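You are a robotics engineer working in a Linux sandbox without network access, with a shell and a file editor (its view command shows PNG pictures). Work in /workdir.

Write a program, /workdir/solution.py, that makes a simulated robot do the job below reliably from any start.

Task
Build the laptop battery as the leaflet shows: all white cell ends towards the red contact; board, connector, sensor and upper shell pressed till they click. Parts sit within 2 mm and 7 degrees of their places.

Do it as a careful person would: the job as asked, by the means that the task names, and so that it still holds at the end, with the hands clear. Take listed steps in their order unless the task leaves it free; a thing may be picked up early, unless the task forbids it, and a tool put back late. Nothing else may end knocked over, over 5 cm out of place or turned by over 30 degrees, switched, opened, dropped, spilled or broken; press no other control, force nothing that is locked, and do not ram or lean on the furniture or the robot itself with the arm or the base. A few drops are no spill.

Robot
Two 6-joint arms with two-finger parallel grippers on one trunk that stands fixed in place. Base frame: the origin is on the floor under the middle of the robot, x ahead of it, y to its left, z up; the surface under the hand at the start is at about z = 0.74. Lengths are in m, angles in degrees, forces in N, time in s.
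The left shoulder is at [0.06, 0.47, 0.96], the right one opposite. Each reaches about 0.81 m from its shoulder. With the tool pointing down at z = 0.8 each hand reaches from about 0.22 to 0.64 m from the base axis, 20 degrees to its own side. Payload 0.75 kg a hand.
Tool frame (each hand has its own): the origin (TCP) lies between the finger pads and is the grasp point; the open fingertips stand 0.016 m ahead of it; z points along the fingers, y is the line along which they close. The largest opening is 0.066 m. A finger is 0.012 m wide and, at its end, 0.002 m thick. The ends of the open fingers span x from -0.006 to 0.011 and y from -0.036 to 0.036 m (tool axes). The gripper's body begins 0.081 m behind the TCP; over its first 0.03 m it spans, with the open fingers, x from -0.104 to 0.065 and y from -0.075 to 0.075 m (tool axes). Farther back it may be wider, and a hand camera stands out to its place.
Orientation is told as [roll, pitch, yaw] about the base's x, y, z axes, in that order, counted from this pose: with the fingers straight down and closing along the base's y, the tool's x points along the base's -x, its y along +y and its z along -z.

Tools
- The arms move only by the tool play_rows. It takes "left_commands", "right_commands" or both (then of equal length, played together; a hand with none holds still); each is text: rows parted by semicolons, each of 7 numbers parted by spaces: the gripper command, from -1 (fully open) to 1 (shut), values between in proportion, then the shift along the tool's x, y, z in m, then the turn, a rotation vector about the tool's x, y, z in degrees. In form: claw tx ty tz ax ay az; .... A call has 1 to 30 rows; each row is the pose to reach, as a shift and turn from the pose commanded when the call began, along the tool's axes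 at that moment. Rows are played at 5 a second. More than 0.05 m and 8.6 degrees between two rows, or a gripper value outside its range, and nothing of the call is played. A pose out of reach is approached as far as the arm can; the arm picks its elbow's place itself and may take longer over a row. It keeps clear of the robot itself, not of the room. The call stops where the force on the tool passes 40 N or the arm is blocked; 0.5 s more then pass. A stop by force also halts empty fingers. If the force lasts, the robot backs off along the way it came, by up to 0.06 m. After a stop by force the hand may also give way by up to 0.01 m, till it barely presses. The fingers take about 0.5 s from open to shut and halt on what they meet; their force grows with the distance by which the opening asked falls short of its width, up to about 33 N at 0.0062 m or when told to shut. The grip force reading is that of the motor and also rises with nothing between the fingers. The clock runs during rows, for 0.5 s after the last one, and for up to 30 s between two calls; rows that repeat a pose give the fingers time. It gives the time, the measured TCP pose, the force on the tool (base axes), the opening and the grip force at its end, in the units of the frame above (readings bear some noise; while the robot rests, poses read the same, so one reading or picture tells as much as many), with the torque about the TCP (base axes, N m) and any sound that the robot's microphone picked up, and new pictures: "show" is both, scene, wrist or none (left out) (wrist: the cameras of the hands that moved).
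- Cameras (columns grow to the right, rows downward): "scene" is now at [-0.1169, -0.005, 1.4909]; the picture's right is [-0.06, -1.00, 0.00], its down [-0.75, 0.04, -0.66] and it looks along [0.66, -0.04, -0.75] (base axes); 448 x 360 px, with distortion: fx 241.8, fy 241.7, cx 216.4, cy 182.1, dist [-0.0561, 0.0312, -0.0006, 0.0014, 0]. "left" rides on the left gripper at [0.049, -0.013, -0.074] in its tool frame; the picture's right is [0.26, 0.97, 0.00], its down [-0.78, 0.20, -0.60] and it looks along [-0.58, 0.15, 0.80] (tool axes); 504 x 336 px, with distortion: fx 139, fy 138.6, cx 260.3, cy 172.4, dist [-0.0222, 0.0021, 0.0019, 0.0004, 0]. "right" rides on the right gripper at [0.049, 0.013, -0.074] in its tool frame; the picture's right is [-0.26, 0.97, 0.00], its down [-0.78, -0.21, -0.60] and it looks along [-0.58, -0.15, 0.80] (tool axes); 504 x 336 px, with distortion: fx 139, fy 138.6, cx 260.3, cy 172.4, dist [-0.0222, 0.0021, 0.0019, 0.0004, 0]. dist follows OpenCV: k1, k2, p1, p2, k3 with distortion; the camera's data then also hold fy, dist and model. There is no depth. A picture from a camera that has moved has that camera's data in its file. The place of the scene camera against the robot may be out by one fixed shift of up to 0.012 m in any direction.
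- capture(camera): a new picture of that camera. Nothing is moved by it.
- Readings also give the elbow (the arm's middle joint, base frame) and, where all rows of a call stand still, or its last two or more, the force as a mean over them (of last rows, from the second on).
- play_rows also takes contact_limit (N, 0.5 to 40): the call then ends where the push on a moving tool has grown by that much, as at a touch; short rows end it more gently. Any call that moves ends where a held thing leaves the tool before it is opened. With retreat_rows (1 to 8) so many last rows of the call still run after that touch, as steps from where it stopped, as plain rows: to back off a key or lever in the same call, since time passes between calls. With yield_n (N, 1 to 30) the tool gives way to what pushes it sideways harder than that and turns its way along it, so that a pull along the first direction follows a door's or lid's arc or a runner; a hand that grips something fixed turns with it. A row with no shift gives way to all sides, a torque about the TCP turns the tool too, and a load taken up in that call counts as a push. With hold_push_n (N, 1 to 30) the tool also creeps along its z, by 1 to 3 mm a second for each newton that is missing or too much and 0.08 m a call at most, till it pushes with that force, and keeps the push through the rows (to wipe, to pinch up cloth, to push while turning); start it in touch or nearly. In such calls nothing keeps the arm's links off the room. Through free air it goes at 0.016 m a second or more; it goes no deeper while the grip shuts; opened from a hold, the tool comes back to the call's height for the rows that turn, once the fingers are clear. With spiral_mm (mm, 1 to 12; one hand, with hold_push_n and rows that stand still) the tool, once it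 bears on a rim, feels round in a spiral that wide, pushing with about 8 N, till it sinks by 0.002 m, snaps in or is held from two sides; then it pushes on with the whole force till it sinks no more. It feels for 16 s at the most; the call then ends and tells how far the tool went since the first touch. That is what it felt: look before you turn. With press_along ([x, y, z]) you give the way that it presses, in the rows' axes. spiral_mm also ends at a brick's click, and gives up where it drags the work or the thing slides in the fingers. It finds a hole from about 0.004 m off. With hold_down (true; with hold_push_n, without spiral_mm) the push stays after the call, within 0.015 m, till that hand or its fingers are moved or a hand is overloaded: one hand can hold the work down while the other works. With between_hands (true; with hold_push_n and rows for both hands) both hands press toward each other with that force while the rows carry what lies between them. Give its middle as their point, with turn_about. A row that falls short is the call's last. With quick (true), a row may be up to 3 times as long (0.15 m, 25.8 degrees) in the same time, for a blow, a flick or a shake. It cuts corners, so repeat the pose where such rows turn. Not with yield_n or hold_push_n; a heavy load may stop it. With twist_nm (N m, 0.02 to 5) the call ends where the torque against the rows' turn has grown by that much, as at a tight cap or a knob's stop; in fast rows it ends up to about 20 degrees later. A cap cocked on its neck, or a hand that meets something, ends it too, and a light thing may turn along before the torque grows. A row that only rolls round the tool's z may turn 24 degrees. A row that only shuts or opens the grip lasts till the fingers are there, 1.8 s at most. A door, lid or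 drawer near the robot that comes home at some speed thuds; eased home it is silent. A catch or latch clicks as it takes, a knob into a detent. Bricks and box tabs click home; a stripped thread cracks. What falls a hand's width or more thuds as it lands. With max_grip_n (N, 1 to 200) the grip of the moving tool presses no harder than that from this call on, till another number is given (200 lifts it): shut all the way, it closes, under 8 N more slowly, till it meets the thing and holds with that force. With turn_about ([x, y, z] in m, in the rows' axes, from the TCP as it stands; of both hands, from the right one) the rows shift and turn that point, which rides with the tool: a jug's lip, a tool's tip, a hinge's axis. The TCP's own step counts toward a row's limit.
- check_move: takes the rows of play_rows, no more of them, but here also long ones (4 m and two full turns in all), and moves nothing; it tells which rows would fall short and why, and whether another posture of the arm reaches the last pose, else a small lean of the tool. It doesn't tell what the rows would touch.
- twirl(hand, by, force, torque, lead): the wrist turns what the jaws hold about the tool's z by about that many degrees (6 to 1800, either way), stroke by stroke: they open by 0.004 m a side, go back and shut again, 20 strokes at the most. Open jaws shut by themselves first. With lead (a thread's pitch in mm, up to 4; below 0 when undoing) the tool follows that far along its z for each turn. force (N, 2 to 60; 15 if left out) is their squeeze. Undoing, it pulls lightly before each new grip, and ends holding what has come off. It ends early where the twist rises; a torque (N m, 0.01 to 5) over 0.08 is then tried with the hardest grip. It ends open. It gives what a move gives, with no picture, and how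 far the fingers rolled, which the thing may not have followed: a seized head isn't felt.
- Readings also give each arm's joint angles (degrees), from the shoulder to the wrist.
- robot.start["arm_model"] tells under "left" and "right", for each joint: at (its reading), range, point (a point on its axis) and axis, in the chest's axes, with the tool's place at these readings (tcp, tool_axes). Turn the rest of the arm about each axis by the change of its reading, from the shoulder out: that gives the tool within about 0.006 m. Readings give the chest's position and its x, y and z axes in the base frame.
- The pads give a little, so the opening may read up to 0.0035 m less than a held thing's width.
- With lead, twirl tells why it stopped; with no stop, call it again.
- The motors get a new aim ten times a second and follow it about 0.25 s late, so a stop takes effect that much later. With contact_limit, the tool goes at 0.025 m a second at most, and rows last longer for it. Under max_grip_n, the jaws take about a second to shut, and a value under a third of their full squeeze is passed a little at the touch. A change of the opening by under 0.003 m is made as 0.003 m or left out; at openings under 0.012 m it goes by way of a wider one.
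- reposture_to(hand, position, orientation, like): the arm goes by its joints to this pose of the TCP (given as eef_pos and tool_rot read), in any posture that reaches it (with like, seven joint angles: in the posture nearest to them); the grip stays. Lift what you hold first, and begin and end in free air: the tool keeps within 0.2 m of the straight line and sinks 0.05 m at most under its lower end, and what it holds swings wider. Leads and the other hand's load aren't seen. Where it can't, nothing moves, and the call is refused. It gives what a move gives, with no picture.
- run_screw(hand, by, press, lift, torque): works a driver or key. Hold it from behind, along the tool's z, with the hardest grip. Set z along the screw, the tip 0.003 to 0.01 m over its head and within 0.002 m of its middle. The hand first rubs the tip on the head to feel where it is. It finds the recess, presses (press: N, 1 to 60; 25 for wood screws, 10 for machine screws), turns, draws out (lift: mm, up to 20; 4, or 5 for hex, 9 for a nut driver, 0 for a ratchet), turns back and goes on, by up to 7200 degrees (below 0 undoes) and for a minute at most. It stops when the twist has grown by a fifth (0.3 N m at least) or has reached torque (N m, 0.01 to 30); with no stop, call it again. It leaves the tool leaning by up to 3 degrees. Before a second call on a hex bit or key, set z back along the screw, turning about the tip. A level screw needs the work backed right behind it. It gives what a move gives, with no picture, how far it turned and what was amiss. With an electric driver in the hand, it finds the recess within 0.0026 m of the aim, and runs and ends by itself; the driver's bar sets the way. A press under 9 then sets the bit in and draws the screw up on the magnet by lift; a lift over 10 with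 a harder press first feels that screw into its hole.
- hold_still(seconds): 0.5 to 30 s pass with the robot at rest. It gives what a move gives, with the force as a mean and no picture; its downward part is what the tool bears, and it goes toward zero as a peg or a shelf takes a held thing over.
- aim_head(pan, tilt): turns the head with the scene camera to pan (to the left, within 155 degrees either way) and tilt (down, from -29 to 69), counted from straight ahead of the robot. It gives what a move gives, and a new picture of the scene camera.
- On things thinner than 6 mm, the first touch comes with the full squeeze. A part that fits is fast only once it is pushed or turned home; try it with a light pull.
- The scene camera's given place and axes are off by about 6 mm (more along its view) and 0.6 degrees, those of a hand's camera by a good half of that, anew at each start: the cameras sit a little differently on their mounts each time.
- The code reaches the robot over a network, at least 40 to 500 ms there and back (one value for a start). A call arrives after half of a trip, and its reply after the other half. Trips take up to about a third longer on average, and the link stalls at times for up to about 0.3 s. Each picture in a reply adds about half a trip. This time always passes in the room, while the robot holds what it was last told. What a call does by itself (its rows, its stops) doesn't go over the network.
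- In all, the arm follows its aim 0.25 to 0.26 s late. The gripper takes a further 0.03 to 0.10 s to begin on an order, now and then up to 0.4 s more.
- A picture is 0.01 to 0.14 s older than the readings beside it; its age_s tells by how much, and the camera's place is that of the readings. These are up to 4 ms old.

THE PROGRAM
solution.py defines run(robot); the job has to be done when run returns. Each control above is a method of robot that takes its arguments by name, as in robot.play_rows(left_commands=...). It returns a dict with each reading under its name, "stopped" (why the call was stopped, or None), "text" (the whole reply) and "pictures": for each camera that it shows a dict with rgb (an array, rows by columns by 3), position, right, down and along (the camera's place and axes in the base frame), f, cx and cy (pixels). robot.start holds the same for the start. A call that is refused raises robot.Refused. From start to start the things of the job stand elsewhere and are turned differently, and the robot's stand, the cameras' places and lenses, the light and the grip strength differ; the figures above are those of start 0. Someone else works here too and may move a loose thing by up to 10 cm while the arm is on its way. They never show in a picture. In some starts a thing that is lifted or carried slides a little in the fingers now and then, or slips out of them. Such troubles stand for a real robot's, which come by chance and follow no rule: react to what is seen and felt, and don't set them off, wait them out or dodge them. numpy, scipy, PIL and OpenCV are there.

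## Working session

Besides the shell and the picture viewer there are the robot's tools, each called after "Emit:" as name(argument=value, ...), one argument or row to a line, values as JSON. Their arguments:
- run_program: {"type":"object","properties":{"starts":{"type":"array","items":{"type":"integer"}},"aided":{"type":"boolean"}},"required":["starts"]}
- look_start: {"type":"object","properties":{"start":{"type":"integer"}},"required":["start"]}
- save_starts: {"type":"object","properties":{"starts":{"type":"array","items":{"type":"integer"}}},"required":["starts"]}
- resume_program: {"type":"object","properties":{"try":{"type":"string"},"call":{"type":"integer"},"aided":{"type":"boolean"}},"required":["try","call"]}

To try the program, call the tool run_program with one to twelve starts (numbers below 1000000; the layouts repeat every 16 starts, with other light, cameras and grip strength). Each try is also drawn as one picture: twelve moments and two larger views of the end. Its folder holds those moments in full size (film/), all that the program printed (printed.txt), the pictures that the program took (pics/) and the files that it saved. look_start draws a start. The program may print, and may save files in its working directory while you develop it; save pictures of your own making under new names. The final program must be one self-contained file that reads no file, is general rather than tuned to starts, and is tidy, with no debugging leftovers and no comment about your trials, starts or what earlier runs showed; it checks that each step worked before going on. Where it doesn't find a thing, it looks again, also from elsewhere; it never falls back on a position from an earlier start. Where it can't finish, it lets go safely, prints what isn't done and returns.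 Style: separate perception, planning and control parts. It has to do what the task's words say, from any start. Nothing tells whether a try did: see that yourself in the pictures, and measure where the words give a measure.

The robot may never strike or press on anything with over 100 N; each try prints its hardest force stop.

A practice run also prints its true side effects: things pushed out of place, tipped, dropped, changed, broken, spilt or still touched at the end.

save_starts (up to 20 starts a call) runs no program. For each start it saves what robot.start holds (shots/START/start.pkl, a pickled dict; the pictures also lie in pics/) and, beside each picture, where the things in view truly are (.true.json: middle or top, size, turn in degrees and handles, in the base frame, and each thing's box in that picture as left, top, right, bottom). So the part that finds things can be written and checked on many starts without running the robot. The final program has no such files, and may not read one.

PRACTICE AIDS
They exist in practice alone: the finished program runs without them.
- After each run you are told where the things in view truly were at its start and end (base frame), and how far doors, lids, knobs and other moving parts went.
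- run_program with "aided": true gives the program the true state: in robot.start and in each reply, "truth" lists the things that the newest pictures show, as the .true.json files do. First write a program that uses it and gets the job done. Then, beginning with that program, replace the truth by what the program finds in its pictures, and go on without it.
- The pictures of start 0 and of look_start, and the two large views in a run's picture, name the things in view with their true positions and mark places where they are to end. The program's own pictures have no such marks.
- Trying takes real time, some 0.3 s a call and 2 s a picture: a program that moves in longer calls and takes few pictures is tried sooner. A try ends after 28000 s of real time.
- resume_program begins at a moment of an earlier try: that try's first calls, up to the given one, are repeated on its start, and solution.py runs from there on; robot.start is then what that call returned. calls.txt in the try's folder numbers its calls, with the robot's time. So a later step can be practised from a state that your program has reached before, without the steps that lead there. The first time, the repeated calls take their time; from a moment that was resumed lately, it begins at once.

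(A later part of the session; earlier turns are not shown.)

```bash
cd /workdir; grep -n "inspect\|STEP\|TROUBLE\|found\|plan" runs/024_start144/log.txt | tail -52 | cut -c1-200; echo; grep -n "STEP\|TROUBLE\|STOPPED\|CAME\|SOUND" runs/024_start145/log.txt | cut -c1-200 | head -50
```

```text
458:[334 690] plan battery cell 1.0 (left,False) [310.4 20.1 748.0]
479:[347 715] plan battery cell 0.5 (left,False) [310.6 20.1 773.1]
495:[359 739] === STEP 8 battery cell cpu 117
496:[359 739] plan battery cell 1.0 (right,False) [333.7 -57.8 749.0]
517:[366 761] plan battery cell 0.6 (right,False) [333.7 -55.9 773.4]
533:[379 783] === STEP 9 battery cell cpu 126
534:[379 783] plan battery cell 3.9 (left,False) (right,True) [437.0 179.4 752.5]
547:[390 807] plan battery cell 3.7 (left,False) (right,True) [436.1 178.8 778.0]
558:[408 844] plan battery cell 1.0 (right,False) [404.5 -27.6 829.6]
574:[423 869] === STEP 10 battery cell cpu 137
575:[423 869] plan battery cell 0.9 (left,False) [280.7 158.5 749.0]
588:[430 888] plan battery cell 0.5 (left,False) [281.3 157.4 771.6]
604:[444 909] === STEP 11 battery cell cpu 142
605:[444 909] plan battery cell 2.2 (left,False) [600.4 169.2 749.2]
622:[452 925] plan battery cell 0.8 (left,False) [602.5 170.2 771.7]
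638:[466 947] === STEP 12 battery cell cpu 148
639:[466 947] plan battery cell 11.1 (left,False) [639.1 70.7 749.0]
657:[476 967] TROUBLE the fingers do not get to the battery cell
658:[478 970] plan battery cell inf None [646.9 69.7 747.8]
685:[488 996] plan battery cell 6.6 (left,False) [615.2 69.7 748.4]
706:[500 1015] plan battery cell 2.5 (left,False) [617.1 67.3 770.7]
725:[520 1064] inspect control board 0.37
726:[520 1064] inspect connector 0.62
727:[520 1064] inspect heat sensor 0.86
728:[520 1064] inspect battery cell 0.56
729:[520 1064] inspect battery cell 0.94
730:[520 1064] inspect battery cell 0.90
731:[520 1064] inspect battery cell 0.95
732:[520 1064] inspect battery cell 0.07
733:[520 1064] inspect battery cell 0.86
734:[520 1064] === STEP 7 battery cell cpu 164
735:[533 1108] found battery cell (1.09,440,21,751) (-0.21,458,30,751) (-1,455,5,751) (-1,455,48,751) (-1,425,50,751)
748:[550 1158] inspect control board 0.34
749:[550 1158] inspect connector 0.58
750:[550 1158] inspect heat sensor 0.85
751:[550 1158] inspect battery cell 0.58
752:[550 1158] inspect battery cell 0.94
753:[550 1158] inspect battery cell 0.91
754:[550 1158] inspect battery cell 0.95
755:[550 1158] inspect battery cell 0.88
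756:[550 1158] inspect battery cell 0.08
757:[550 1158] === STEP 7 battery cell cpu 174
758:[564 1203] found battery cell (0.79,440,21,751) (-1,455,50,751) (-1,455,5,751) (-1,425,52,751) (-1,425,2,751)
771:[582 1250] inspect control board 0.34
772:[582 1250] inspect connector 0.56
773:[582 1250] inspect heat sensor 0.85
774:[582 1250] inspect battery cell 0.57
775:[582 1250] inspect battery cell 0.93
776:[582 1250] inspect battery cell 0.90
777:[582 1250] inspect battery cell 0.95
778:[582 1250] inspect battery cell 0.88
779:[582 1250] inspect battery cell 0.08

23:[33 96] === STEP 0 minus contact cpu 44
89:[74 195] === STEP 1 bridge contact cpu 56
155:[115 278] === STEP 2 bridge contact cpu 67
209:[158 350] === STEP 3 plus contact cpu 76
247:[180 392] === STEP 4 control board cpu 80
266:[190 411] TROUBLE the fingers do not get to the control board
326:[237 494] SOUND ['heard: snap']
329:[241 499] === STEP 5 connector cpu 90
613:[462 836] STOPPED stopped in row 2 (right hand): the force on the tool passed its limit at 40 N (the readings are from after the stop); the commanded pose is now the measured one
614:[462 836] TROUBLE the right arm was stopped
822:[633 1112] TROUBLE the connector does not find its slot
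```

```bash
cd /workdir; for d in runs/024_*; do echo $d $(grep -c TROUBLE $d/log.txt) $(grep -c "pop" $d/log.txt) $(grep -c "CAME" $d/log.txt) $(grep -c "MEND" $d/log.txt); grep TROUBLE $d/log.txt | cut -c1-100 | head -8; done
```

```text
runs/024_start133 0 0 0 0
runs/024_start134 1 0 0 0
[489 996] TROUBLE the fingers do not get to the upper battery shell
runs/024_start135 0 0 0 0
runs/024_start136 1 0 0 0
[264 566] TROUBLE the fingers do not get to the heat sensor
runs/024_start140 2 0 0 0
[178 362] TROUBLE the minus contact does not find its slot
[484 942] TROUBLE the battery cell is not where it was seen
runs/024_start141 1 0 0 0
[507 1128] TROUBLE the fingers do not get to the upper battery shell
runs/024_start142 0 0 0 0
runs/024_start143 1 0 0 0
[186 454] TROUBLE the fingers do not get to the control board
runs/024_start144 1 0 0 0
[476 967] TROUBLE the fingers do not get to the battery cell
runs/024_start145 3 0 0 0
[190 411] TROUBLE the fingers do not get to the control board
[462 836] TROUBLE the right arm was stopped
[633 1112] TROUBLE the connector does not find its slot
runs/024_start162 2 0 0 0
[444 936] TROUBLE the fingers do not get to the battery cell
[448 947] TROUBLE the battery cell is not where it was seen
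runs/024_start171 4 0 0 0
[55 178] TROUBLE the fingers do not get to the minus contact
[60 190] TROUBLE the minus contact is not where it was seen
[75 246] TROUBLE the minus contact is not where it was seen
[104 323] TROUBLE the fingers do not get to the minus contact
```

```bash
cd /workdir; sed -n '329,640p' runs/024_start145/log.txt | grep -v "window\|fit .* shell" | cut -c1-160 | head -230
```

```text
[241 499] === STEP 5 connector cpu 90
[241 499] plan connector 4.7 (right,False) (left,True) [300.0 -180.0 743.0]
[243 511]   pins side -1 facing 0.61 shown 57 period 10.6 swing 0.467 share 1.80
[243 511]   pins side 1 facing 0.60 shown 57 period 10.6 swing 0.468 share 1.80
[243 511]  fit 134 lying connector agr 0.40 len 332 [1.0 -1.1 0.1 -0.8 0.0 1.9] share 0.45 [-12.8 0.0]
[243 511]    truth lying err [2.0 -0.1 0.1] tool [-0.1 -1.8 -0.8] start off 1.4 tilt 90 
[243 511]   pins side -1 facing 0.60 shown 57 period 10.5 swing 0.469 share 1.81
[243 511]   pins side 1 facing 0.60 shown 57 period 10.5 swing 0.469 share 1.81
[243 511]  fit 135 lying connector agr 0.40 len 333 [1.0 -1.1 0.0 -0.5 0.1 2.1] share 0.46 [-12.7 0.0]
[243 511]    truth lying err [2.0 -0.1 0.0] tool [-0.1 -1.9 -0.7] start off 1.4 tilt 90 
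[243 511] plan connector 4.0 (right,False) (left,True) [301.0 -181.1 743.0]
[244 515]  fit 136 lying connector agr 0.51 len 175 [-0.9 -0.8 0.7 -1.4 1.7 -0.2] share 0.79 [0.0 -12.7]
[244 515]    truth lying err [1.1 -0.9 0.8] tool [-0.1 -1.5 -0.8] start off 2.0 tilt 90 
[244 515]  fit 137 lying connector agr 0.51 len 173 [-0.7 -0.7 0.1 -0.2 0.2 -0.2] share 0.79 [0.0 -12.7]
[244 515]    truth lying err [1.3 -0.8 0.1] tool [-0.4 -1.5 -0.1] start off 2.0 tilt 90 
[245 517]  fit 138 lying connector agr 0.48 len 386 [0.1 -0.2 0.5 -0.8 0.7 -0.1] share 0.59 [0.0 -12.7]
[245 517]    truth lying err [1.4 -1.0 0.7] tool [-0.3 -1.7 -0.7] start off 1.6 tilt 90 
[245 517]  fit 139 lying connector agr 0.48 len 384 [0.2 -0.1 0.4 -0.5 0.4 -0.1] share 0.59 [0.0 -12.7]
[245 517]    truth lying err [1.5 -0.9 0.4] tool [-0.4 -1.7 -0.4] start off 1.6 tilt 90 
[250 523] at the grasp right [1.1 -0.4 0.0]
[251 524] gap 32.8 of 34.0
[252 526]  fit 140 held connector agr 0.40 len 223 [-1.5 -0.1 0.4 -0.0 1.2 -0.2] share 0.61 [0.0 -12.7]
[252 526]    truth held err [1.9 -0.6 -0.2] tool [-1.0 -1.8 0.2] start off 1.7 tilt 91 
[252 526] plan connector 3.5 (right,False) (left,True) [302.9 -180.6 766.8]
[253 531]  fit 141 held connector agr 0.34 len 221 [-0.1 0.0 0.3 -0.1 1.7 -0.0] share 0.83 [0.0 -12.7]
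[253 531]    truth held err [0.3 0.2 -1.1] tool [-0.4 0.4 1.0] start off 1.0 tilt 63 
[256 540]   pins side 1 facing 0.98 shown 57 period 4.7 swing 0.172 share 1.18
[256 540]   pins side -1 facing 0.98 shown 57 period 4.7 swing 0.173 share 1.18
[256 540]  fit 142 offered connector agr 0.51 len 404 [0.5 -0.3 0.6 0.3 0.7 0.0] share 0.76 [0.0 -22.0]
[256 540]    truth offered err [-0.1 -1.0 -1.6] tool [-0.4 -0.9 1.7] start off 1.6 tilt 62 
[257 542]   pins side 1 facing 0.97 shown 57 period 5.5 swing 0.247 share 1.40
[257 542]   pins side -1 facing 0.97 shown 57 period 5.5 swing 0.248 share 1.40
[257 542]  fit 143 offered connector agr 0.47 len 779 [-0.2 0.1 0.2 -0.5 0.3 0.1] share 0.68 [0.0 -32.7]
[257 542]    truth offered err [-0.2 -1.3 -1.7] tool [-0.5 -0.8 1.9] start off 2.0 tilt 62 
[259 545] at the grasp left [-0.2 0.1 0.6]
[260 547] gap 5.5 of 6.0
[264 556]   pins side 1 facing 0.95 shown 57 period 6.0 swing 0.317 share 1.65
[264 556]   pins side -1 facing 0.95 shown 57 period 6.0 swing 0.317 share 1.64
[264 556]  fit 144 held connector agr 0.34 len 166 [0.2 0.2 -0.2 -0.2 -0.2 0.3] share 0.32 [0.0 -44.2]
[264 556]    truth held err [-0.4 -0.7 -1.4] tool [-0.6 -0.9 1.3] start off 2.0 tilt 60 
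[264 556] plan connector 1.0 (left,False) [368.6 -17.7 829.6]
[265 560]   pins side 1 facing 0.95 shown 57 period 6.0 swing 0.295 share 1.53
[265 560]   pins side -1 facing 0.95 shown 57 period 6.0 swing 0.297 share 1.54
[265 560]  fit 146 held connector agr 0.18 len 166 [-0.0 -0.1 -0.1 1.4 0.6 0.4] share -0.22 [0.0 -55.6]
[265 560]    truth held err [1.1 0.7 -1.0] tool [-1.0 -1.1 0.7] start off 1.6 tilt 10 
[266 562]   pins side 1 facing 0.95 shown 57 period 6.0 swing 0.303 share 1.58
[266 562]  fit 148 held connector agr 0.15 len 166 [0.1 0.0 -0.2 -0.6 0.5 0.3] share -0.01 [0.0]
[266 562]    truth held err [0.7 0.0 -0.8] tool [-0.2 -0.7 0.8] start off 1.3 tilt 2 
[271 569] felt toe 7.7 heel 7.7 back 3.9 across -3.2 error -1.3
[274 573]   pins side 1 facing 0.95 shown 57 period 6.0 swing 0.299 share 1.55
[274 573]  fit 150 held connector agr 0.18 len 167 [0.0 -0.1 0.1 0.5 -0.4 0.1] share -0.19 [0.0]
[274 573]    truth held err [-0.2 0.6 -0.8] tool [-0.8 0.2 0.6] start off 1.0 tilt 8 
[278 577] hover toe 9.6 heel 15.4 back 1.5 across -0.0
[279 579] dip toe 5.0 heel 11.1 back 0.9 across 1.4 wanted 2.2
[280 580] slide toe 4.2 heel 10.0 back -0.8 across 0.3
[281 581] heel toe 9.4 heel 11.3 back -0.4 across 5.9
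[282 583] slide toe 9.0 heel 14.8 back -0.5 across 5.6
[285 588]   pins side 1 facing 0.95 shown 57 period 6.0 swing 0.300 share 1.56
[285 588]  fit 153 held connector agr 0.17 len 166 [0.0 -0.0 -0.0 -0.6 0.2 0.2] share -0.35 [0.0]
[285 588]    truth held err [0.2 -0.0 -0.8] tool [-0.2 -0.2 0.7] start off 0.8 tilt 9 UNSEEN
[286 589] hover toe 12.6 heel 18.5 back 3.4 across -0.4
[287 591] dip toe 8.2 heel 14.2 back 4.6 across 0.2 wanted 2.2
[290 596]   pins side 1 facing 0.96 shown 57 period 6.1 swing 0.303 share 1.56
[290 596]  fit 156 held connector agr 0.20 len 164 [-0.1 -0.0 -0.1 -0.5 -2.2 0.1] share -0.36 [0.0]
[290 596]    truth held err [-0.4 0.6 -1.4] tool [-1.0 0.3 1.1] start off 1.5 tilt 7 UNSEEN
[291 598] hover toe 11.6 heel 17.4 back 2.5 across 0.3
[292 599] dip toe 8.8 heel 15.2 back 6.3 across 5.7 wanted 2.2
[295 604]   pins side 1 facing 0.96 shown 57 period 6.1 swing 0.305 share 1.56
[295 604]  fit 159 held connector agr 0.18 len 163 [0.0 -0.1 0.0 0.5 -0.3 0.0] share -0.28 [0.0]
[295 604]    truth held err [0.1 0.3 -1.2] tool [-0.7 -0.1 1.0] start off 1.2 tilt 8 
[299 609] hover toe 11.2 heel 16.9 back 2.8 across -0.8
[300 611] dip toe 6.6 heel 12.7 back 4.6 across -0.1 wanted 2.2
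[303 615]   pins side 1 facing 0.97 shown 57 period 6.2 swing 0.292 share 1.48
[303 615]  fit 162 held connector agr 0.15 len 163 [0.1 -0.0 -0.1 -0.2 -1.5 0.3] share -0.62 [0.0]
[303 615]    truth held err [0.7 -1.0 -1.1] tool [0.6 -0.7 1.4] start off 1.8 tilt 3 UNSEEN
[307 620] hover toe 15.6 heel 21.8 back 7.8 across 2.4
[308 622] dip toe 6.7 heel 12.8 back 5.4 across 0.0 wanted 2.2
[311 626]   pins side 1 facing 0.97 shown 57 period 6.2 swing 0.289 share 1.46
[311 626]  fit 165 held connector agr 0.17 len 159 [-0.1 -0.1 -0.1 -0.6 -1.4 -0.1] share -0.39 [0.0]
[311 626]    truth held err [0.4 -0.2 -1.6] tool [-0.5 -0.4 1.5] start off 1.7 tilt 4 UNSEEN
[314 630] hover toe 11.0 heel 16.8 back 3.5 across 1.3
[315 632] dip toe 4.9 heel 10.9 back 3.0 across 1.4 wanted 2.2
[316 633] slide toe 5.4 heel 11.4 back 0.9 across -0.3
[317 634] heel toe 4.9 heel 6.9 back 1.1 across -0.1
[318 636] slide toe 5.4 heel 11.2 back 0.9 across -0.1
[319 637] heel toe 6.3 heel 7.9 back -2.4 across 1.3
[320 638] heel toe 6.3 heel 7.8 back -2.5 across 1.0
[321 639] heel toe 6.2 heel 7.8 back -2.4 across 2.0
[322 640] slide toe 6.3 heel 11.7 back -2.3 across 1.6
[323 642] heel toe 6.3 heel 7.6 back -4.3 across 1.8
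[324 643] heel toe 6.3 heel 7.3 back -4.2 across 1.3
[325 644] heel toe 6.3 heel 7.5 back -4.1 across 1.8
[326 645] level toe 5.9 heel 5.7 back -1.8 across 1.6
[327 647]   pins side 1 facing 0.97 shown 57 period 6.2 swing 0.317 share 1.60
[327 647]  fit 167 held connector agr 0.18 len 139 [0.1 -0.0 -0.2 -0.2 0.0 0.0] share -0.52 [0.0]
[327 647]    truth held err [0.1 -0.9 -1.1] tool [0.6 -0.0 1.3] start off 1.6 tilt 10 UNSEEN
[327 647] down toe 5.1 heel 5.2 back -1.1 across 0.8
[327 647] rise -0.3
[328 649] press 6 reads 21 [-0.3 0.0 -0.2]
[329 650] press 8 reads 21 [-0.9 0.4 -0.2]
[330 650] press 10 reads 19 [-1.4 0.7 -0.4]
[331 652] press 12 reads 16 [-1.7 0.5 -0.7]
[332 652] press 14 reads 19 [-2.0 0.5 -0.8]
[333 653] press 16 reads 30 [-2.1 -0.2 -1.9]
[334 654] press 18 reads 19 [-2.2 -0.2 -1.8]
[335 656] press 20 reads 37 [-2.1 0.0 -1.9]
[335 656] rise 1.2
[341 663] regripped gap 5.2 [-0.4 0.4 -2.2]
[342 664] press 6 reads 17 [-0.0 0.3 -0.1]
[343 665] press 8 reads 23 [-0.0 0.4 -0.1]
[344 666] press 10 reads 25 [0.0 0.5 0.0]
[345 667] press 12 reads 15 [0.0 0.6 0.1]
[346 668] press 14 reads 27 [-0.1 0.7 0.1]
[347 669] press 16 reads 27 [-0.1 0.8 -0.0]
[348 670] press 18 reads 22 [-0.0 0.9 0.1]
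[349 671] press 20 reads 23 [-0.1 0.9 0.1]
[350 672] press 22 reads 38 [0.0 1.0 0.0]
[354 677]   pins side 1 facing 0.99 shown 57 period 5.4 swing 0.214 share 1.24
[354 677]   pins side -1 facing 0.99 shown 57 period 5.4 swing 0.214 share 1.24
[354 677]  fit 169 lying connector agr 0.35 len 110 [-0.1 -0.3 1.2 0.6 -0.2 0.4] share 0.13 [0.0 -10.7]
[354 677]    truth lying err [0.4 -2.4 0.3] tool [2.4 -0.5 0.3] start off 2.3 tilt 16 
[354 677] review connector [0.0 -0.3 4.1 -0.2 -0.3 4.4] True
[356 687]   pins side 1 facing 0.94 shown 57 period 4.7 swing 0.038 share 0.26
[356 687]   pins side -1 facing 0.94 shown 57 period 4.7 swing 0.038 share 0.26
[356 687]  fit 171 lying connector agr 0.26 len 131 [-0.1 0.9 -0.3 0.1 0.2 0.9] share 0.20 [0.0 -8.8]
[356 687]    truth lying err [0.3 -1.5 -0.0] tool [0.3 1.5 0.4] start off 2.4 tilt 16 
[359 692] press 6 reads 14 [-2.4 -0.3 -1.0]
[360 693] press 8 reads 12 [-2.6 -0.2 -1.1]
[361 694] press 10 reads 15 [-2.7 -0.2 -1.2]
[362 695] press 12 reads 16 [-3.0 -0.1 -1.3]
[363 696] press 14 reads 18 [-3.1 0.0 -1.1]
[364 696] press 16 reads 21 [-3.0 0.0 -1.2]
[365 698] press 18 reads 21 [-3.1 0.2 -1.2]
[366 698] press 20 reads 31 [-3.1 0.3 -1.2]
[367 699] press 22 reads 33 [-3.2 0.4 -1.3]
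[368 700] press 24 reads 29 [-3.3 0.4 -1.2]
[369 701] press 26 reads 30 [-3.7 0.4 -1.2]
[372 705]   pins side 1 facing 0.95 shown 57 period 4.2 swing 0.044 share 0.36
[372 705]   pins side -1 facing 0.95 shown 57 period 4.2 swing 0.044 share 0.36
[372 705]  fit 173 lying connector agr 0.28 len 114 [-0.1 0.2 0.1 0.4 -0.3 1.0] share 0.25 [0.0 -9.5]
[372 705]    truth lying err [0.2 -1.3 -1.9] tool [-0.1 0.8 2.2] start off 2.5 tilt 16 
[372 705] review connector [0.4 0.8 1.7 -0.9 0.7 2.3] True
[373 708]   pins side 1 facing 0.92 shown 57 period 4.5 swing 0.044 share 0.32
[373 708]   pins side -1 facing 0.92 shown 57 period 4.5 swing 0.043 share 0.32
[373 708]  fit 175 lying connector agr 0.30 len 127 [0.0 -0.1 0.1 0.1 -0.1 0.5] share 0.27 [0.0 -9.1]
[373 708]    truth lying err [0.3 -1.4 -1.8] tool [-0.1 1.0 2.1] start off 2.3 tilt 16 
[376 712] press 6 reads 10 [-2.8 -0.1 -0.5]
[377 713] press 8 reads 14 [-3.5 0.1 -0.5]
[378 714] press 10 reads 15 [-3.5 0.1 -0.6]
[379 715] press 12 reads 21 [-3.3 0.2 -0.7]
[380 716] press 14 reads 19 [-3.5 0.2 -0.6]
[381 717] press 16 reads 20 [-3.6 0.5 -0.8]
[382 718] press 18 reads 22 [-4.7 0.4 -0.5]
[383 719] press 20 reads 23 [-4.7 0.5 -0.6]
[384 720] press 22 reads 27 [-5.9 0.7 -0.9]
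[385 721] press 24 reads 32 [-5.7 0.8 -1.0]
[386 722] press 26 reads 35 [-5.8 0.9 -1.1]
[389 726]   pins side 1 facing 0.94 shown 57 period 4.2 swing 0.035 share 0.29
[389 726]   pins side -1 facing 0.94 shown 57 period 4.2 swing 0.034 share 0.29
[389 726]  fit 177 lying connector agr 0.30 len 112 [-0.0 -0.0 0.7 0.4 0.1 0.4] share 0.31 [0.0 -8.1]
[389 726]    truth lying err [0.2 -1.4 -2.2] tool [-0.2 0.8 2.5] start off 3.2 tilt 16 
[389 726] review connector [0.7 0.7 1.3 -1.2 0.6 2.2] True
[390 728]   pins side 1 facing 0.92 shown 57 period 4.3 swing 0.024 share 0.19
[390 728]   pins side -1 facing 0.92 shown 57 period 4.3 swing 0.024 share 0.19
[390 728]  fit 179 lying connector agr 0.29 len 120 [-0.0 -0.1 0.1 0.0 -0.1 0.0] share 0.23 [0.0 -4.7]
[390 728]    truth lying err [0.2 -1.5 -2.1] tool [-0.3 1.0 2.4] start off 2.6 tilt 16 
[396 736] press 6 reads 15 [-1.9 0.3 -0.4]
[397 736] press 8 reads 15 [-2.6 0.3 -0.4]
[398 738] press 10 reads 17 [-2.8 0.4 -0.5]
[399 738] press 12 reads 20 [-2.9 0.5 -0.5]
[400 739] press 14 reads 24 [-3.0 0.5 -0.6]
[401 740] press 16 reads 24 [-3.1 0.6 -0.6]
[402 741] press 18 reads 23 [-3.1 0.7 -0.6]
[403 742] press 20 reads 23 [-5.4 0.8 -0.6]
[404 743] press 22 reads 25 [-5.5 0.9 -0.8]
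[405 744] press 24 reads 33 [-5.5 1.0 -0.8]
[406 745] press 26 reads 30 [-5.4 0.9 -0.8]
[409 749]   pins side 1 facing 0.92 shown 57 period 4.1 swing 0.032 share 0.28
[409 749]   pins side -1 facing 0.92 shown 57 period 4.1 swing 0.032 share 0.28
[409 749]  fit 181 lying connector agr 0.32 len 118 [-0.1 -0.2 0.9 0.1 0.3 -0.0] share 0.24 [0.0 -3.4]
[409 749]    truth lying err [0.2 -1.6 -2.1] tool [-0.3 1.1 2.4] start off 3.4 tilt 16 
[409 749] review connector [0.6 0.4 1.4 -1.3 0.4 2.3] True
[409 749] plan connector 2.0 (left,False) [468.2 12.4 755.9]
[411 758]   pins side 1 facing 0.97 shown 57 period 10.1 swing 0.094 share 0.37
[411 758]   pins side -1 facing 0.97 shown 57 period 10.1 swing 0.094 share 0.37
[411 758]  fit 182 lying connector agr 0.36 len 313 [-0.3 4.2 7.5 2.8 0.1 -4.0] share 0.24 [0.0 -5.5]
[411 758]    truth lying err [-0.1 2.5 5.4] tool [-0.8 0.6 -5.9] start off 2.7 tilt 16 
[412 761]   pins side 1 facing 0.63 shown 57 period 9.6 swing 0.415 share 1.65
[412 761]   pins side -1 facing 0.63 shown 57 period 9.6 swing 0.417 share 1.65
[412 761]  fit 183 lying connector agr 0.35 len 320 [0.2 -1.9 -4.8 11.6 0.0 2.4] share 0.50 [0.0 -17.6]
[412 761]    truth lying err [0.1 0.6 0.6] tool [-0.2 0.7 -0.5] start off 5.9 tilt 16 
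[413 766]   pins side 1 facing 0.95 shown 37 period 12.6 swing 0.003 share 0.01
[413 766]   pins side -1 facing 0.93 shown 37 period 12.5 swing 0.004 share 0.01
[413 766]  fit 184 lying connector agr 0.27 len 148 [-3.8 -0.2 -0.8 -0.5 -0.6 1.1] share -0.02 [0.0 -2.9]
[413 766]    truth lying err [-3.8 0.4 -0.2] tool [-0.4 3.7 0.6] start off 0.9 tilt 16 
[413 766] plan connector 2.7 (right,False) [464.2 14.4 757.8]
[415 775]   pins side 1 facing 0.91 shown 57 period 8.9 swing 0.407 share 1.66
[415 775]   pins side -1 facing 0.91 shown 57 period 8.9 swing 0.411 share 1.68
[415 775]  fit 185 lying connector agr 0.42 len 244 [5.0 1.1 -0.4 1.8 -0.8 -1.5] share 0.83 [0.0 -19.0]
[415 775]    truth lying err [1.3 1.6 -0.6] tool [-1.3 1.5 0.7] start off 3.8 tilt 16 
[416 780]   pins side 1 facing 0.99 shown 57 period 5.0 swing 0.148 share 0.94
[416 780]   pins side -1 facing 0.99 shown 57 period 5.0 swing 0.148 share 0.94
[416 780]  fit 186 lying connector agr 0.43 len 143 [-1.3 -0.8 1.5 -0.9 0.6 -1.0] share 0.67 [0.0 -28.9]
[416 780]    truth lying err [0.0 0.8 0.9] tool [1.1 0.1 -0.4] start off 2.1 tilt 16 
[417 782]   pins side 1 facing 0.99 shown 57 period 5.9 swing 0.224 share 1.18
[417 782]   pins side -1 facing 0.99 shown 57 period 5.9 swing 0.224 share 1.18
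[417 782]  fit 187 lying connector agr 0.43 len 311 [0.1 -0.3 0.5 -0.2 0.4 0.3] share 0.60 [0.0 -40.5]
[417 782]    truth lying err [0.1 0.5 1.4] tool [1.0 0.1 -1.0] start off 1.2 tilt 16 
[421 786] at the grasp right [0.8 1.0 1.7]
[422 788] gap 5.2 of 6.0
[423 790]   pins side 1 facing 0.97 shown 57 period 6.8 swing 0.318 share 1.50
[423 790]   pins side -1 facing 0.97 shown 57 period 6.8 swing 0.317 share 1.49
[423 790]  fit 188 held connector agr 0.35 len 186 [-1.1 0.0 0.0 -1.2 0.3 -0.4] share 0.55 [0.0 -53.7]
[423 790]    truth held err [0.6 0.6 0.0] tool [0.5 0.6 0.2] start off 1.7 tilt 15 
[423 790] plan connector 2.0 (right,False) [467.6 12.6 781.0]
[424 791]   pins side 1 facing 0.97 shown 57 period 6.8 swing 0.314 share 1.48
[424 791]   pins side -1 facing 0.97 shown 57 period 6.8 swing 0.313 share 1.48
[424 791]  fit 190 held connector agr 0.35 len 184 [-0.1 0.1 0.2 -0.1 -0.0 -0.1] share 0.65 [0.0 -66.9]
[424 791]    truth held err [1.0 -0.1 0.4] tool [0.0 1.0 -0.5] start off 1.2 tilt 9 
[425 794]   pins side 1 facing 0.97 shown 57 period 6.8 swing 0.305 share 1.44
[425 794]  fit 192 held connector agr 0.38 len 183 [-0.0 0.0 -0.0 -0.0 0.4 0.3] share 0.49 [0.0]
[425 794]    truth held err [1.2 -0.7 0.2] tool [-0.6 1.2 -0.3] start off 1.3 tilt 1 
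[427 797] felt toe 8.5 heel 8.7 back -3.2 across -3.3 error -0.5
[430 800]   pins side 1 facing 0.97 shown 57 period 6.8 swing 0.317 share 1.50
[430 800]  fit 194 held connector agr 0.38 len 182 [0.0 -0.1 -0.1 1.0 -0.0 -0.3] share 0.59 [0.0]
[430 800]    truth held err [0.4 -0.1 0.2] tool [-0.1 0.4 -0.2] start off 0.7 tilt 10 
[434 805] hover toe 10.9 heel 16.9 back 3.3 across -1.2
[435 807] dip toe 2.7 heel 8.7 back 2.8 across -0.0 wanted 2.2
[436 808] slide toe 3.0 heel 8.9 back -0.9 across 1.3
[437 809] heel toe 5.4 heel 7.3 back -0.5 across 1.3
```

```bash
cd /workdir; sed -n '716,748p' runs/024_start144/log.txt | cut -c1-200; sed -n '1,43p;76,175p' src/d_detect.py
```

```text
[508 1030] heel toe 7.1 heel 12.1 back -3.0 across -4.7
[509 1031] level toe 12.2 heel 12.1 back -2.7 across -2.6
[513 1037]  fit 276 shell left agr 0.20 len 1704 [0.3 0.8 0.4 0.1 -0.9 -0.5]
[513 1037]  fit 277 lying battery cell agr 0.18 len 156 [0.9 0.3 -1.4 0.3 -0.1 -0.1] share 0.67 [0.0]
[513 1037]    truth lying err [1.3 -0.7 -0.3] tool [-0.3 1.2 0.8] start off 1.5 tilt 45 
[513 1037] review battery cell [0.8 0.3 -0.6 1.0 0.3 -0.2] True
[516 1049]  fit 278 shell right agr 0.29 len 2062 [0.1 -0.4 -0.9 -0.3 0.3 0.3]
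[518 1057]  fit 279 shell right agr 0.25 len 2658 [-0.5 0.1 -0.9 -0.2 -1.7 0.4]
[520 1064]  fit 280 shell right agr 0.28 len 1850 [0.2 0.9 -0.6 -0.2 0.1 -0.1]
[520 1064] inspect control board 0.37
[520 1064] inspect connector 0.62
[520 1064] inspect heat sensor 0.86
[520 1064] inspect battery cell 0.56
[520 1064] inspect battery cell 0.94
[520 1064] inspect battery cell 0.90
[520 1064] inspect battery cell 0.95
[520 1064] inspect battery cell 0.07
[520 1064] inspect battery cell 0.86
[520 1064] === STEP 7 battery cell cpu 164
[533 1108] found battery cell (1.09,440,21,751) (-0.21,458,30,751) (-1,455,5,751) (-1,455,48,751) (-1,425,50,751)
[535 1120]  fit 281 shell left agr 0.30 len 3028 [-0.2 0.5 -0.4 0.7 0.1 0.0]
[535 1120]  fit 282 lying battery cell agr 0.22 len 200 [0.8 3.4 -2.0 0.1 0.0 0.0] share 0.67 [0.0 -98.6]
[535 1120]    truth lying err [-0.2 -0.0 -1.9] tool [-0.4 -0.1 1.9] start off 3.5 tilt 23 
[538 1125] press 6 reads 17 [-2.2 -0.1 -0.2]
[539 1126] press 8 reads 11 [-2.3 -0.1 -0.2]
[542 1130]  fit 283 shell left agr 0.32 len 2687 [-0.6 0.6 0.1 0.2 0.1 -0.0]
[542 1130]  fit 284 lying battery cell agr 0.43 len 116 [0.8 -0.3 -1.0 -0.3 0.0 -0.3] share 0.62 [0.0 -213.7]
[542 1130]    truth lying err [-0.4 -0.4 -2.0] tool [-0.6 0.1 2.0] start off 1.6 tilt 23 
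[542 1130] review battery cell [0.1 0.6 -1.9 0.3 0.6 -2.1] True
[546 1144]  fit 285 shell right agr 0.30 len 2027 [-0.1 0.4 -0.7 -0.6 -0.4 -0.1]
[548 1151]  fit 286 shell right agr 0.26 len 2662 [-0.2 -0.2 -0.9 -0.0 -1.1 0.2]
[550 1158]  fit 287 shell right agr 0.28 len 1897 [-0.1 0.9 -0.5 0.2 -0.1 -0.3]
[550 1158] inspect control board 0.34
# ======================================================================================
# Perception: finding things anywhere on the table
# ======================================================================================

def level(xs, ys, z):
    return np.stack(np.broadcast_arrays(xs[:, None], ys, z), -1)


def sample(view, image, points):
    """What an image that goes with the view holds at a grid of points; zero outside it."""
    points = apply(inv(view.pose), points)
    pixels = np.where(points[..., 2:] > 0.3 * np.abs(points).max(-1, keepdims=True), view.pixels(points), -9)
    return cv2.remap(image, pixels.astype(np.float32), None, cv2.INTER_LINEAR)


def tones(rgb):
    """Two colour ratios and, with less weight, the brightness."""
    logs = np.log(np.asarray(rgb, np.float32) + 12)
    return np.stack([logs[..., 0] - logs[..., 1], logs[..., 2] - logs[..., 1], 0.8 * logs.mean(-1)], -1)


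def nearness(seen, colour):
    """From 0 to 1: how near tones are to a colour, told against the colour of the table."""
    own = tones(colour)
    width = 0.4 * np.linalg.norm(own - tones(TABLE_TONE))
    return np.exp(-((seen - own) ** 2).sum(-1) / (2 * width ** 2)).astype(np.float32)


def without_rests(view):
    """A picture with the pink rests, and so the shadows on them, painted over in the table's tone."""
    redness = tones(cv2.GaussianBlur(view.rgb, (0, 0), 0.6))[..., :1] / tones(PINK)[0]
    painted = copy.copy(view)
    painted.rgb = view.rgb + np.float32(np.clip(1.8 * redness - 0.45, 0, 1) * (TABLE_TONE - view.rgb))
    return painted


def table_gain(view, shell):
    """The factors that give the table round the shell its usual colour."""
    colours = sample(view, view.rgb, apply(shell, level(np.arange(-170, 170, 5.0), np.arange(-420, 280, 5.0), 0.0)))
    colours = colours[colours.mean(-1) > 70]
    return TABLE_TONE / np.median(colours, 0) if len(colours) > 300 else np.ones(3)


    seen = seen[:, :, near].reshape(-1, *with_it.shape)
    misfit, plain = (((seen - expected) ** 2).sum((1, 2)) for expected in (with_it, without))
    best = (plain - misfit).argmax()
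    return (plain[best] - misfit[best]) * step ** 2, 1 - misfit[best] / plain[best]


def pins_seen(view, T, others):
    """How much a picture speaks for a connector's pins being on the side that its pose says:
    their stripes are looked for on both sides."""
    eye, along, total = view.pose[:3, 3], np.arange(-14, 14.1, 0.5), 0.0
    for side in 1, -1:
        points = apply(T, level(np.array([-1.0, 0, 1]), along, side * CONNECTOR.half[2]))
        facing = side * T[:3, 2] @ unit(eye - points[1].mean(0))
        pixels = view.project(points[1])
        shown = view.inside(pixels) & (cast(others, eye, points[1] - eye)[0] > 1)
        period = PIN_PITCH * np.linalg.norm(np.diff(pixels, axis=0), axis=1).mean() / 0.5
        if facing > 0.4 and shown.sum() > 24 and period > 3.8:
            colours = np.log(sample(view, view.rgb, points).mean(0)[shown] + 12)
            warmth = colours[:, 0] - colours[:, 2]
            warmth -= np.polyval(np.polyfit(along[shown], warmth, 2), along[shown])
            swing_seen = 2 * abs(warmth @ np.exp(2j * np.pi * along[shown] / PIN_PITCH)) / shown.sum()
            share = swing_seen / (0.3 * np.exp(-16 / period ** 2))
            note("  pins side %d facing %.2f shown %d period %.1f swing %.3f share %.2f" % (side, facing, shown.sum(), period, swing_seen, share))  #dev
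            total += side * np.clip(3 * share - 1, -1, 1) * facing * shown.mean() * period
    return total


def window_seen(view, T, others):
    """How much a picture speaks for the upper shell's dark window being where its pose says."""
    eye, points = view.pose[:3, 3], apply(T, level(np.array([20.5, 22.5]), np.arange(-67, -42, 2.0), LID.half[2]))
    tone = sample(view, view.rgb, points).mean(-1).ravel()
    shown = (tone > 0) & (cast(others, eye, points.reshape(-1, 3) - eye, -2.0)[0] > 1)
    if shown.any(): note("  window %.0f shown %.2f" % (np.median(tone[shown]), shown.mean()))  #dev
    return 120 * np.clip((75 - tone[shown]) / 20, -1, 1).sum() / len(tone)


def find_shell(view):
    """The pose of the lower shell by its looks from above, and how well they match."""
    step, eye = 3.0, view.pose[:3, 3]
    xs, ys = np.arange(180, 820, step), np.arange(-620, 620, step)
    plan = sample(view, view.rgb, level(xs, ys, TABLE_Z + 5))
    patch = level(np.arange(-49, 50, 1.0), np.arange(-139, 140, 1.0), TABLE_Z + 5)
    best = -1.0, None
    for yaw in (0, -6, 6, 180):
        rays = (patch + 450 * X - eye).reshape(-1, 3)
        T = shift(450, 0, TABLE_Z) @ turn(Z, yaw)
        looks = cast([(SHELL, T), (NEST, T)], eye, rays)[1].reshape(patch.shape).astype(np.float32)
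        looks = cv2.resize(cv2.GaussianBlur(looks, (0, 0), 3), None, fx=1 / step, fy=1 / step, interpolation=cv2.INTER_AREA)
        _, score, _, (column, row) = cv2.minMaxLoc(cv2.matchTemplate(plan, looks, cv2.TM_CCOEFF_NORMED))
        if score > best[0]:
            best = score, shift(xs[row] + 48, ys[column] + 138, TABLE_Z) @ turn(Z, yaw)
    return best


class Survey:
    """Pictures of the table from many places, taken together. Known bodies are left out of
    account; those of the backdrop may have something lying on them."""

    STEP = 2.5
    XS, YS = np.arange(200, 800, STEP), np.arange(-600, 600, STEP)

    def __init__(self, views, known, backdrop=()):
        self.views, self.known, self.backdrop = views, known, list(backdrop)
        self.open = [self.open_pixels(view, view.hand + known) for view in views]
        self.tones = [tones(view.rgb) for view in views]
        self.on_rest = cv2.blur(np.float32(self.plan(PINK, level(self.XS, self.YS, TABLE_Z + 6)) > 0.25), (17, 17))

    @staticmethod
    def open_pixels(view, bodies):
        """1 where a picture shows none of the bodies."""
        grid = np.stack(np.meshgrid(np.arange(1, view.width, 3), np.arange(1, view.height, 3)), -1)
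        free = np.isinf(cast(bodies, view.pose[:3, 3], view.rays(grid))[0]).reshape(grid.shape[:2])
        return cv2.resize(cv2.erode(np.float32(free), np.ones((3, 3))), (view.width, view.height))

    def sharpness(self, view, points):
        """Pixels for each square mm of table at these points."""
        rays = points - view.pose[:3, 3]
        return view.lens[0, 0] ** 2 * np.abs(rays[..., 2]) / np.linalg.norm(rays, axis=-1) ** 3

    def plan(self, colour, points):
        """How much the pictures together show a colour at a grid of points."""
        total, weight = 0.0, 0.01
        for view, seen, free in zip(self.views, self.tones, self.open):
            trust = np.minimum(self.sharpness(view, points), 0.15) * sample(view, free, points)
            total, weight = total + trust * sample(view, nearness(seen, colour), points), weight + trust
        return np.float32(total / weight)

    def marks(self, mark, count, liking):
        """The likeliest places of a mark, as poses, and how much each is on a rest."""
        points, half = level(self.XS, self.YS, TABLE_Z + mark.height), np.array([mark.width, mark.length]) / 2
        plan, yaws, scores = self.plan(mark.colour, points), np.arange(0, 180, 6), []
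        span = np.arange(-int(half[1] / self.STEP) - 8, int(half[1] / self.STEP) + 9) * self.STEP
        for yaw in yaws:
            local = apply(turn(Z, -yaw), level(span, span, 0.0))[..., :2]

            def mean(centre, size):
                box = np.clip(0.5 - (np.abs(local - centre) - size).max(-1) / self.STEP, 0, 1)
                return cv2.filter2D(plan, -1, np.float32(box / box.sum()))

            flanks = [mean(side * (half + 7) * axis, np.where(axis, 3, half)) for axis in np.eye(2) for side in (-1, 1)]
```

```bash
cd /workdir; sed -n '575,700p' runs/024_start145/log.txt | grep -v "window\|pins" | cut -c1-160 | head -120; cat dev/whole.py; ls runs/024_start145/fit | head -3; cat dev/fits.py
```

```text
[430 800]  fit 193 shell right agr 0.38 len 2544 [-0.2 0.4 -0.3 0.2 -0.6 0.2]
[430 800]  fit 194 held connector agr 0.38 len 182 [0.0 -0.1 -0.1 1.0 -0.0 -0.3] share 0.59 [0.0]
[430 800]    truth held err [0.4 -0.1 0.2] tool [-0.1 0.4 -0.2] start off 0.7 tilt 10 
[434 805] hover toe 10.9 heel 16.9 back 3.3 across -1.2
[435 807] dip toe 2.7 heel 8.7 back 2.8 across -0.0 wanted 2.2
[436 808] slide toe 3.0 heel 8.9 back -0.9 across 1.3
[437 809] heel toe 5.4 heel 7.3 back -0.5 across 1.3
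[438 810] slide toe 3.9 heel 9.6 back -0.9 across 1.2
[439 812] heel toe 4.9 heel 6.4 back -1.1 across 1.5
[440 813] level toe 5.3 heel 5.5 back -0.4 across 1.6
[441 814]  fit 195 shell right agr 0.41 len 2745 [-0.5 -1.6 0.3 0.1 -0.7 -0.1]
[441 814]  fit 196 held connector agr 0.41 len 182 [-0.0 -0.0 -0.3 0.5 1.7 0.0] share 0.57 [0.0]
[441 814]    truth held err [-0.4 -0.7 0.1] tool [-0.7 -0.4 -0.2] start off 1.0 tilt 3 
[441 814] down toe 4.0 heel 5.0 back -0.3 across 0.2
[441 814] rise -2.2
[442 816] press 6 reads 16 [-1.0 -1.5 -1.2]
[443 817] press 8 reads 21 [-1.4 -2.0 -1.6]
[444 818] press 10 reads 18 [-1.3 -1.9 -1.7]
[445 819] press 12 reads 16 [-1.6 -2.4 -2.1]
[446 820] press 14 reads 26 [-1.8 -2.8 -2.3]
[447 821] press 16 reads 21 [-1.5 -2.7 -2.5]
[448 822] press 18 reads 28 [-1.4 -3.1 -2.8]
[449 823] press 20 reads 24 [-1.5 -3.3 -3.1]
[450 824] press 22 reads 24 [-1.5 -3.3 -3.7]
[451 825] press 24 reads 34 [-1.5 -3.9 -5.8]
[451 825] rise -0.7
[452 826] press 6 reads 9 [0.0 0.5 -0.3]
[453 827] press 8 reads 12 [0.1 0.5 -0.3]
[454 828] press 10 reads 14 [0.1 0.3 -0.3]
[455 829] press 12 reads 24 [0.1 0.2 -0.3]
[456 830] press 14 reads 26 [0.1 0.1 -0.4]
[457 830] press 16 reads 19 [0.0 -0.0 -0.4]
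[458 832] press 18 reads 22 [0.1 -0.1 -0.5]
[459 832] press 20 reads 25 [-0.1 -0.2 -0.6]
[460 833] press 22 reads 29 [-0.1 -0.5 -1.3]
[461 834] press 24 reads 26 [-0.1 -0.8 -1.6]
[462 836] STOPPED stopped in row 2 (right hand): the force on the tool passed its limit at 40 N (the readings are from after the stop); the commanded pose is no
[462 836] TROUBLE the right arm was stopped
[464 838] plan connector 5.4 (right,False) (left,False) [467.8 5.9 767.1]
[465 843]  fit 197 held connector agr 0.19 len 185 [1.2 0.6 0.2 -1.8 -4.3 4.6] share -0.04 [0.0]
[465 843]    truth held err [4.3 -1.4 -8.1] tool [-5.3 -0.8 7.6] start off 9.2 tilt 6 
[471 852]  fit 198 lying connector agr 0.14 len 152 [2.1 3.5 -0.2 -2.7 0.1 -4.8] share 0.05 [0.0]
[471 852]    truth lying err [0.7 -1.3 1.9] tool [-0.3 -1.3 -2.0] start off 5.5 tilt 0 UNSEEN
[471 852]  fit 199 lying connector agr 0.18 len 151 [2.4 3.5 0.1 -1.7 0.2 -6.6] share 0.08 [0.0]
[471 852]    truth lying err [0.9 -1.3 0.1] tool [-0.9 -1.3 -0.2] start off 5.0 tilt 0 
[471 852]  fit 200 lying connector agr 0.21 len 184 [5.7 9.0 0.2 0.0 -0.1 -14.8] share -0.64 [0.0]
[471 852]    truth lying err [2.4 -10.9 -6.9] tool [-4.1 -10.8 6.4] start off 21.4 tilt 0 UNSEEN
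[471 852]  fit 201 lying connector agr 0.10 len 187 [3.6 -13.0 0.4 -0.4 -0.1 14.0] share -0.58 [0.0]
[471 852]    truth lying err [4.0 -2.7 -6.7] tool [-5.4 -2.5 5.7] start off 12.5 tilt 0 UNSEEN
[471 852] plan connector 1.6 (left,False) [341.9 -36.3 752.1]
[475 863]  fit 202 lying connector agr 0.25 len 134 [2.9 3.2 1.1 -0.3 -0.3 -13.3] share 0.14 [0.0]
[475 863]    truth lying err [0.8 -0.1 1.2] tool [1.0 -0.1 -1.0] start off 3.9 tilt 0 
[475 863]  fit 203 lying connector agr 0.24 len 135 [2.7 3.3 0.1 -0.5 0.2 -12.7] share 0.14 [0.0]
[475 863]    truth lying err [0.7 0.0 0.1] tool [0.7 -0.2 -0.0] start off 3.9 tilt 0 
[475 863]  fit 204 lying connector agr 0.21 len 154 [2.4 9.6 -0.2 -0.0 -0.0 -15.3] share -1.26 [0.0]
[475 863]    truth lying err [-3.2 -8.3 -9.2] tool [-2.7 8.6 9.1] start off 20.9 tilt 0 UNSEEN
[475 863]  fit 205 lying connector agr 0.21 len 154 [-6.3 -18.6 1.9 0.0 0.0 -15.4] share -1.26 [0.0]
[475 863]    truth lying err [-4.8 -7.2 -7.2] tool [-4.2 8.0 6.8] start off 14.6 tilt 0 UNSEEN
[476 865]  fit 206 lying connector agr 0.18 len 311 [-0.1 -0.3 0.7 1.0 -0.7 -2.1] share 0.08 [0.0]
[476 865]    truth lying err [0.5 -0.3 0.8] tool [0.7 0.0 -0.7] start off 0.7 tilt 0 
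[476 865]  fit 207 lying connector agr 0.20 len 309 [0.0 0.0 0.6 -0.5 0.2 0.1] share -0.03 [0.0]
[476 865]    truth lying err [0.7 0.1 0.6] tool [0.7 -0.4 -0.5] start off 0.7 tilt 0 
[481 870] at the grasp left [0.4 0.4 0.6]
[482 872] gap 5.2 of 6.0
[483 874]  fit 208 held connector agr 0.16 len 165 [0.8 -0.2 0.2 -0.1 0.6 0.2] share -0.70 [0.0]
[483 874]    truth held err [0.6 0.7 0.3] tool [0.3 -0.9 -0.2] start off 1.1 tilt 2 UNSEEN
[483 874] plan connector 1.2 (left,False) [344.6 -35.3 778.3]
[486 885]  fit 209 shell left agr 0.22 len 2207 [0.9 0.8 0.2 -0.1 -0.0 0.1]
[486 885]  fit 210 held connector agr 0.10 len 166 [-0.1 0.1 0.3 -0.3 1.2 0.4] share -0.37 [0.0]
[486 885]    truth held err [-0.7 0.0 1.0] tool [0.3 0.7 -1.0] start off 1.4 tilt 10 UNSEEN
[487 887]  fit 211 shell left agr 0.26 len 2503 [0.0 1.5 0.2 -0.0 -0.0 0.1]
[487 887]  fit 212 held connector agr 0.07 len 164 [0.2 0.0 0.2 -0.2 -1.0 -0.2] share -0.08 [0.0]
[487 887]    truth held err [-0.7 -1.4 0.4] tool [1.4 0.7 -0.2] start off 1.5 tilt 1 UNSEEN
[492 893] felt toe 1.7 heel 1.5 back 1.6 across -5.4 error -7.5
[495 897]  fit 213 shell left agr 0.21 len 2466 [1.0 0.1 0.2 0.5 0.1 0.1]
[495 897]  fit 214 held connector agr 0.13 len 164 [-0.3 0.1 0.2 0.4 0.9 0.3] share -0.79 [0.0]
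[495 897]    truth held err [-0.3 -0.9 -0.0] tool [0.8 0.4 0.3] start off 1.1 tilt 10 UNSEEN
[499 902] hover toe 10.6 heel 16.6 back 2.3 across -0.9
[500 903] dip toe 2.3 heel 8.1 back 2.6 across 1.1 wanted 2.2
[501 905] slide toe 1.1 heel 6.7 back -2.8 across 2.6
[502 906] heel toe 2.0 heel 3.3 back -3.5 across 2.4
[503 907] level toe 0.9 heel 0.6 back -4.7 across 2.5
[504 908]  fit 215 shell left agr 0.21 len 2906 [0.4 1.1 0.3 0.4 -0.5 -0.5]
[504 908]  fit 216 held connector agr 0.13 len 134 [0.2 -0.0 0.0 0.0 -0.3 -0.1] share -0.88 [0.0]
[504 908]    truth held err [-0.2 -1.1 0.4] tool [1.1 0.2 -0.3] start off 1.0 tilt 1 UNSEEN
[504 908] down toe -1.3 heel -1.9 back -3.2 across 0.2
[504 908] rise -3.8
[505 910] press 6 reads 8 [-0.7 0.7 -0.4]
[506 911] press 8 reads 11 [-1.2 1.3 -0.6]
[507 912] press 10 reads 18 [-1.2 1.3 -0.6]
[508 913] press 12 reads 18 [-1.2 1.4 -0.6]
[509 914] press 14 reads 23 [-1.5 1.6 -0.6]
[510 915] press 16 reads 19 [-2.1 1.8 -0.5]
[511 916] press 18 reads 25 [-2.2 2.2 -0.5]
[512 917] press 20 reads 19 [-2.7 2.4 -0.5]
[513 918] press 22 reads 21 [-4.2 3.4 -0.6]
[514 919] press 24 reads 23 [-5.0 3.7 -0.8]
[515 920] press 26 reads 28 [-5.1 4.0 -0.9]
[515 920] rise -2.3
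[516 921] press 6 reads 20 [-0.2 -0.3 0.0]
[517 922] press 8 reads 23 [-0.9 0.1 0.2]
[518 923] press 10 reads 16 [-1.1 0.4 0.2]
[519 924] press 12 reads 15 [-1.3 0.6 0.2]
[520 925] press 14 reads 19 [-1.5 0.8 0.1]
[521 926] press 16 reads 25 [-1.7 1.0 0.1]
[522 927] press 18 reads 25 [-1.9 1.1 0.1]
[523 928] press 20 reads 31 [-1.9 1.4 -0.1]
[524 929] press 22 reads 34 [-2.4 1.5 -0.3]
[528 934]  fit 217 shell left agr 0.20 len 3861 [-0.1 0.6 -0.3 0.1 0.1 -0.0]
[528 934]  fit 218 lying connector agr 0.05 len 199 [-4.3 1.2 5.7 -1.3 -7.7 -0.0] share -0.31 [0.0 -6.5]
# whole.py RUN fit ids... : whole pictures with the fitted part (magenta) and its start (green)
import sys
from cases import *
run=sys.argv[1]; ids=list(map(int,sys.argv[2:])); ims=[]
for c in cases(run):
    if c['fit'] in ids:
        v=view_of(c,c['views'][-1]); k=KINDS[c['kind']]; z=-1.3
        M=np.array([[z,0,655],[0,z,436]])
        im=cv2.warpAffine(v.rgb.clip(0,255).astype(np.uint8)[:,:,::-1],M,(655,436),flags=cv2.INTER_CUBIC); im=((im/255.)**.7*255).astype(np.uint8)
        draw(im,M,v,[(k.shape,c['start'])],v.hand,(0,255,0)); draw(im,M,v,[(k.shape,c['T'])],v.hand)
        cv2.putText(im,c['name'],(3,13),0,.45,(0,255,255),1); ims.append(im)
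while len(ims)%2: ims.append(ims[0]*0)
cv2.imwrite('/workdir/v/a.png',np.vstack([np.hstack(ims[i:i+2]) for i in range(0,len(ims),2)]))
000.jpg
001.jpg
002.jpg
import sys,glob,cv2
from mont import mont
ims=[]
for a in sys.argv[1:]:
    if '_' in a: run=glob.glob('/workdir/runs/%s*/fit'%a)[0]; continue
    i,j=map(int,(a.split('-')*2)[:2]) if '-' in a else (int(a),int(a))
    ims+=[cv2.imread('%s/%03d.jpg'%(run,k)) for k in range(i,j+1)]
ims=[i for i in ims if i is not None]
mont(ims,min(5,len(ims)),'v/a.png')
```

```bash
cd /workdir; dev/py dev/whole.py 024_start145 167 169 183 196 197 210 && echo ok
```

```text
ok
```

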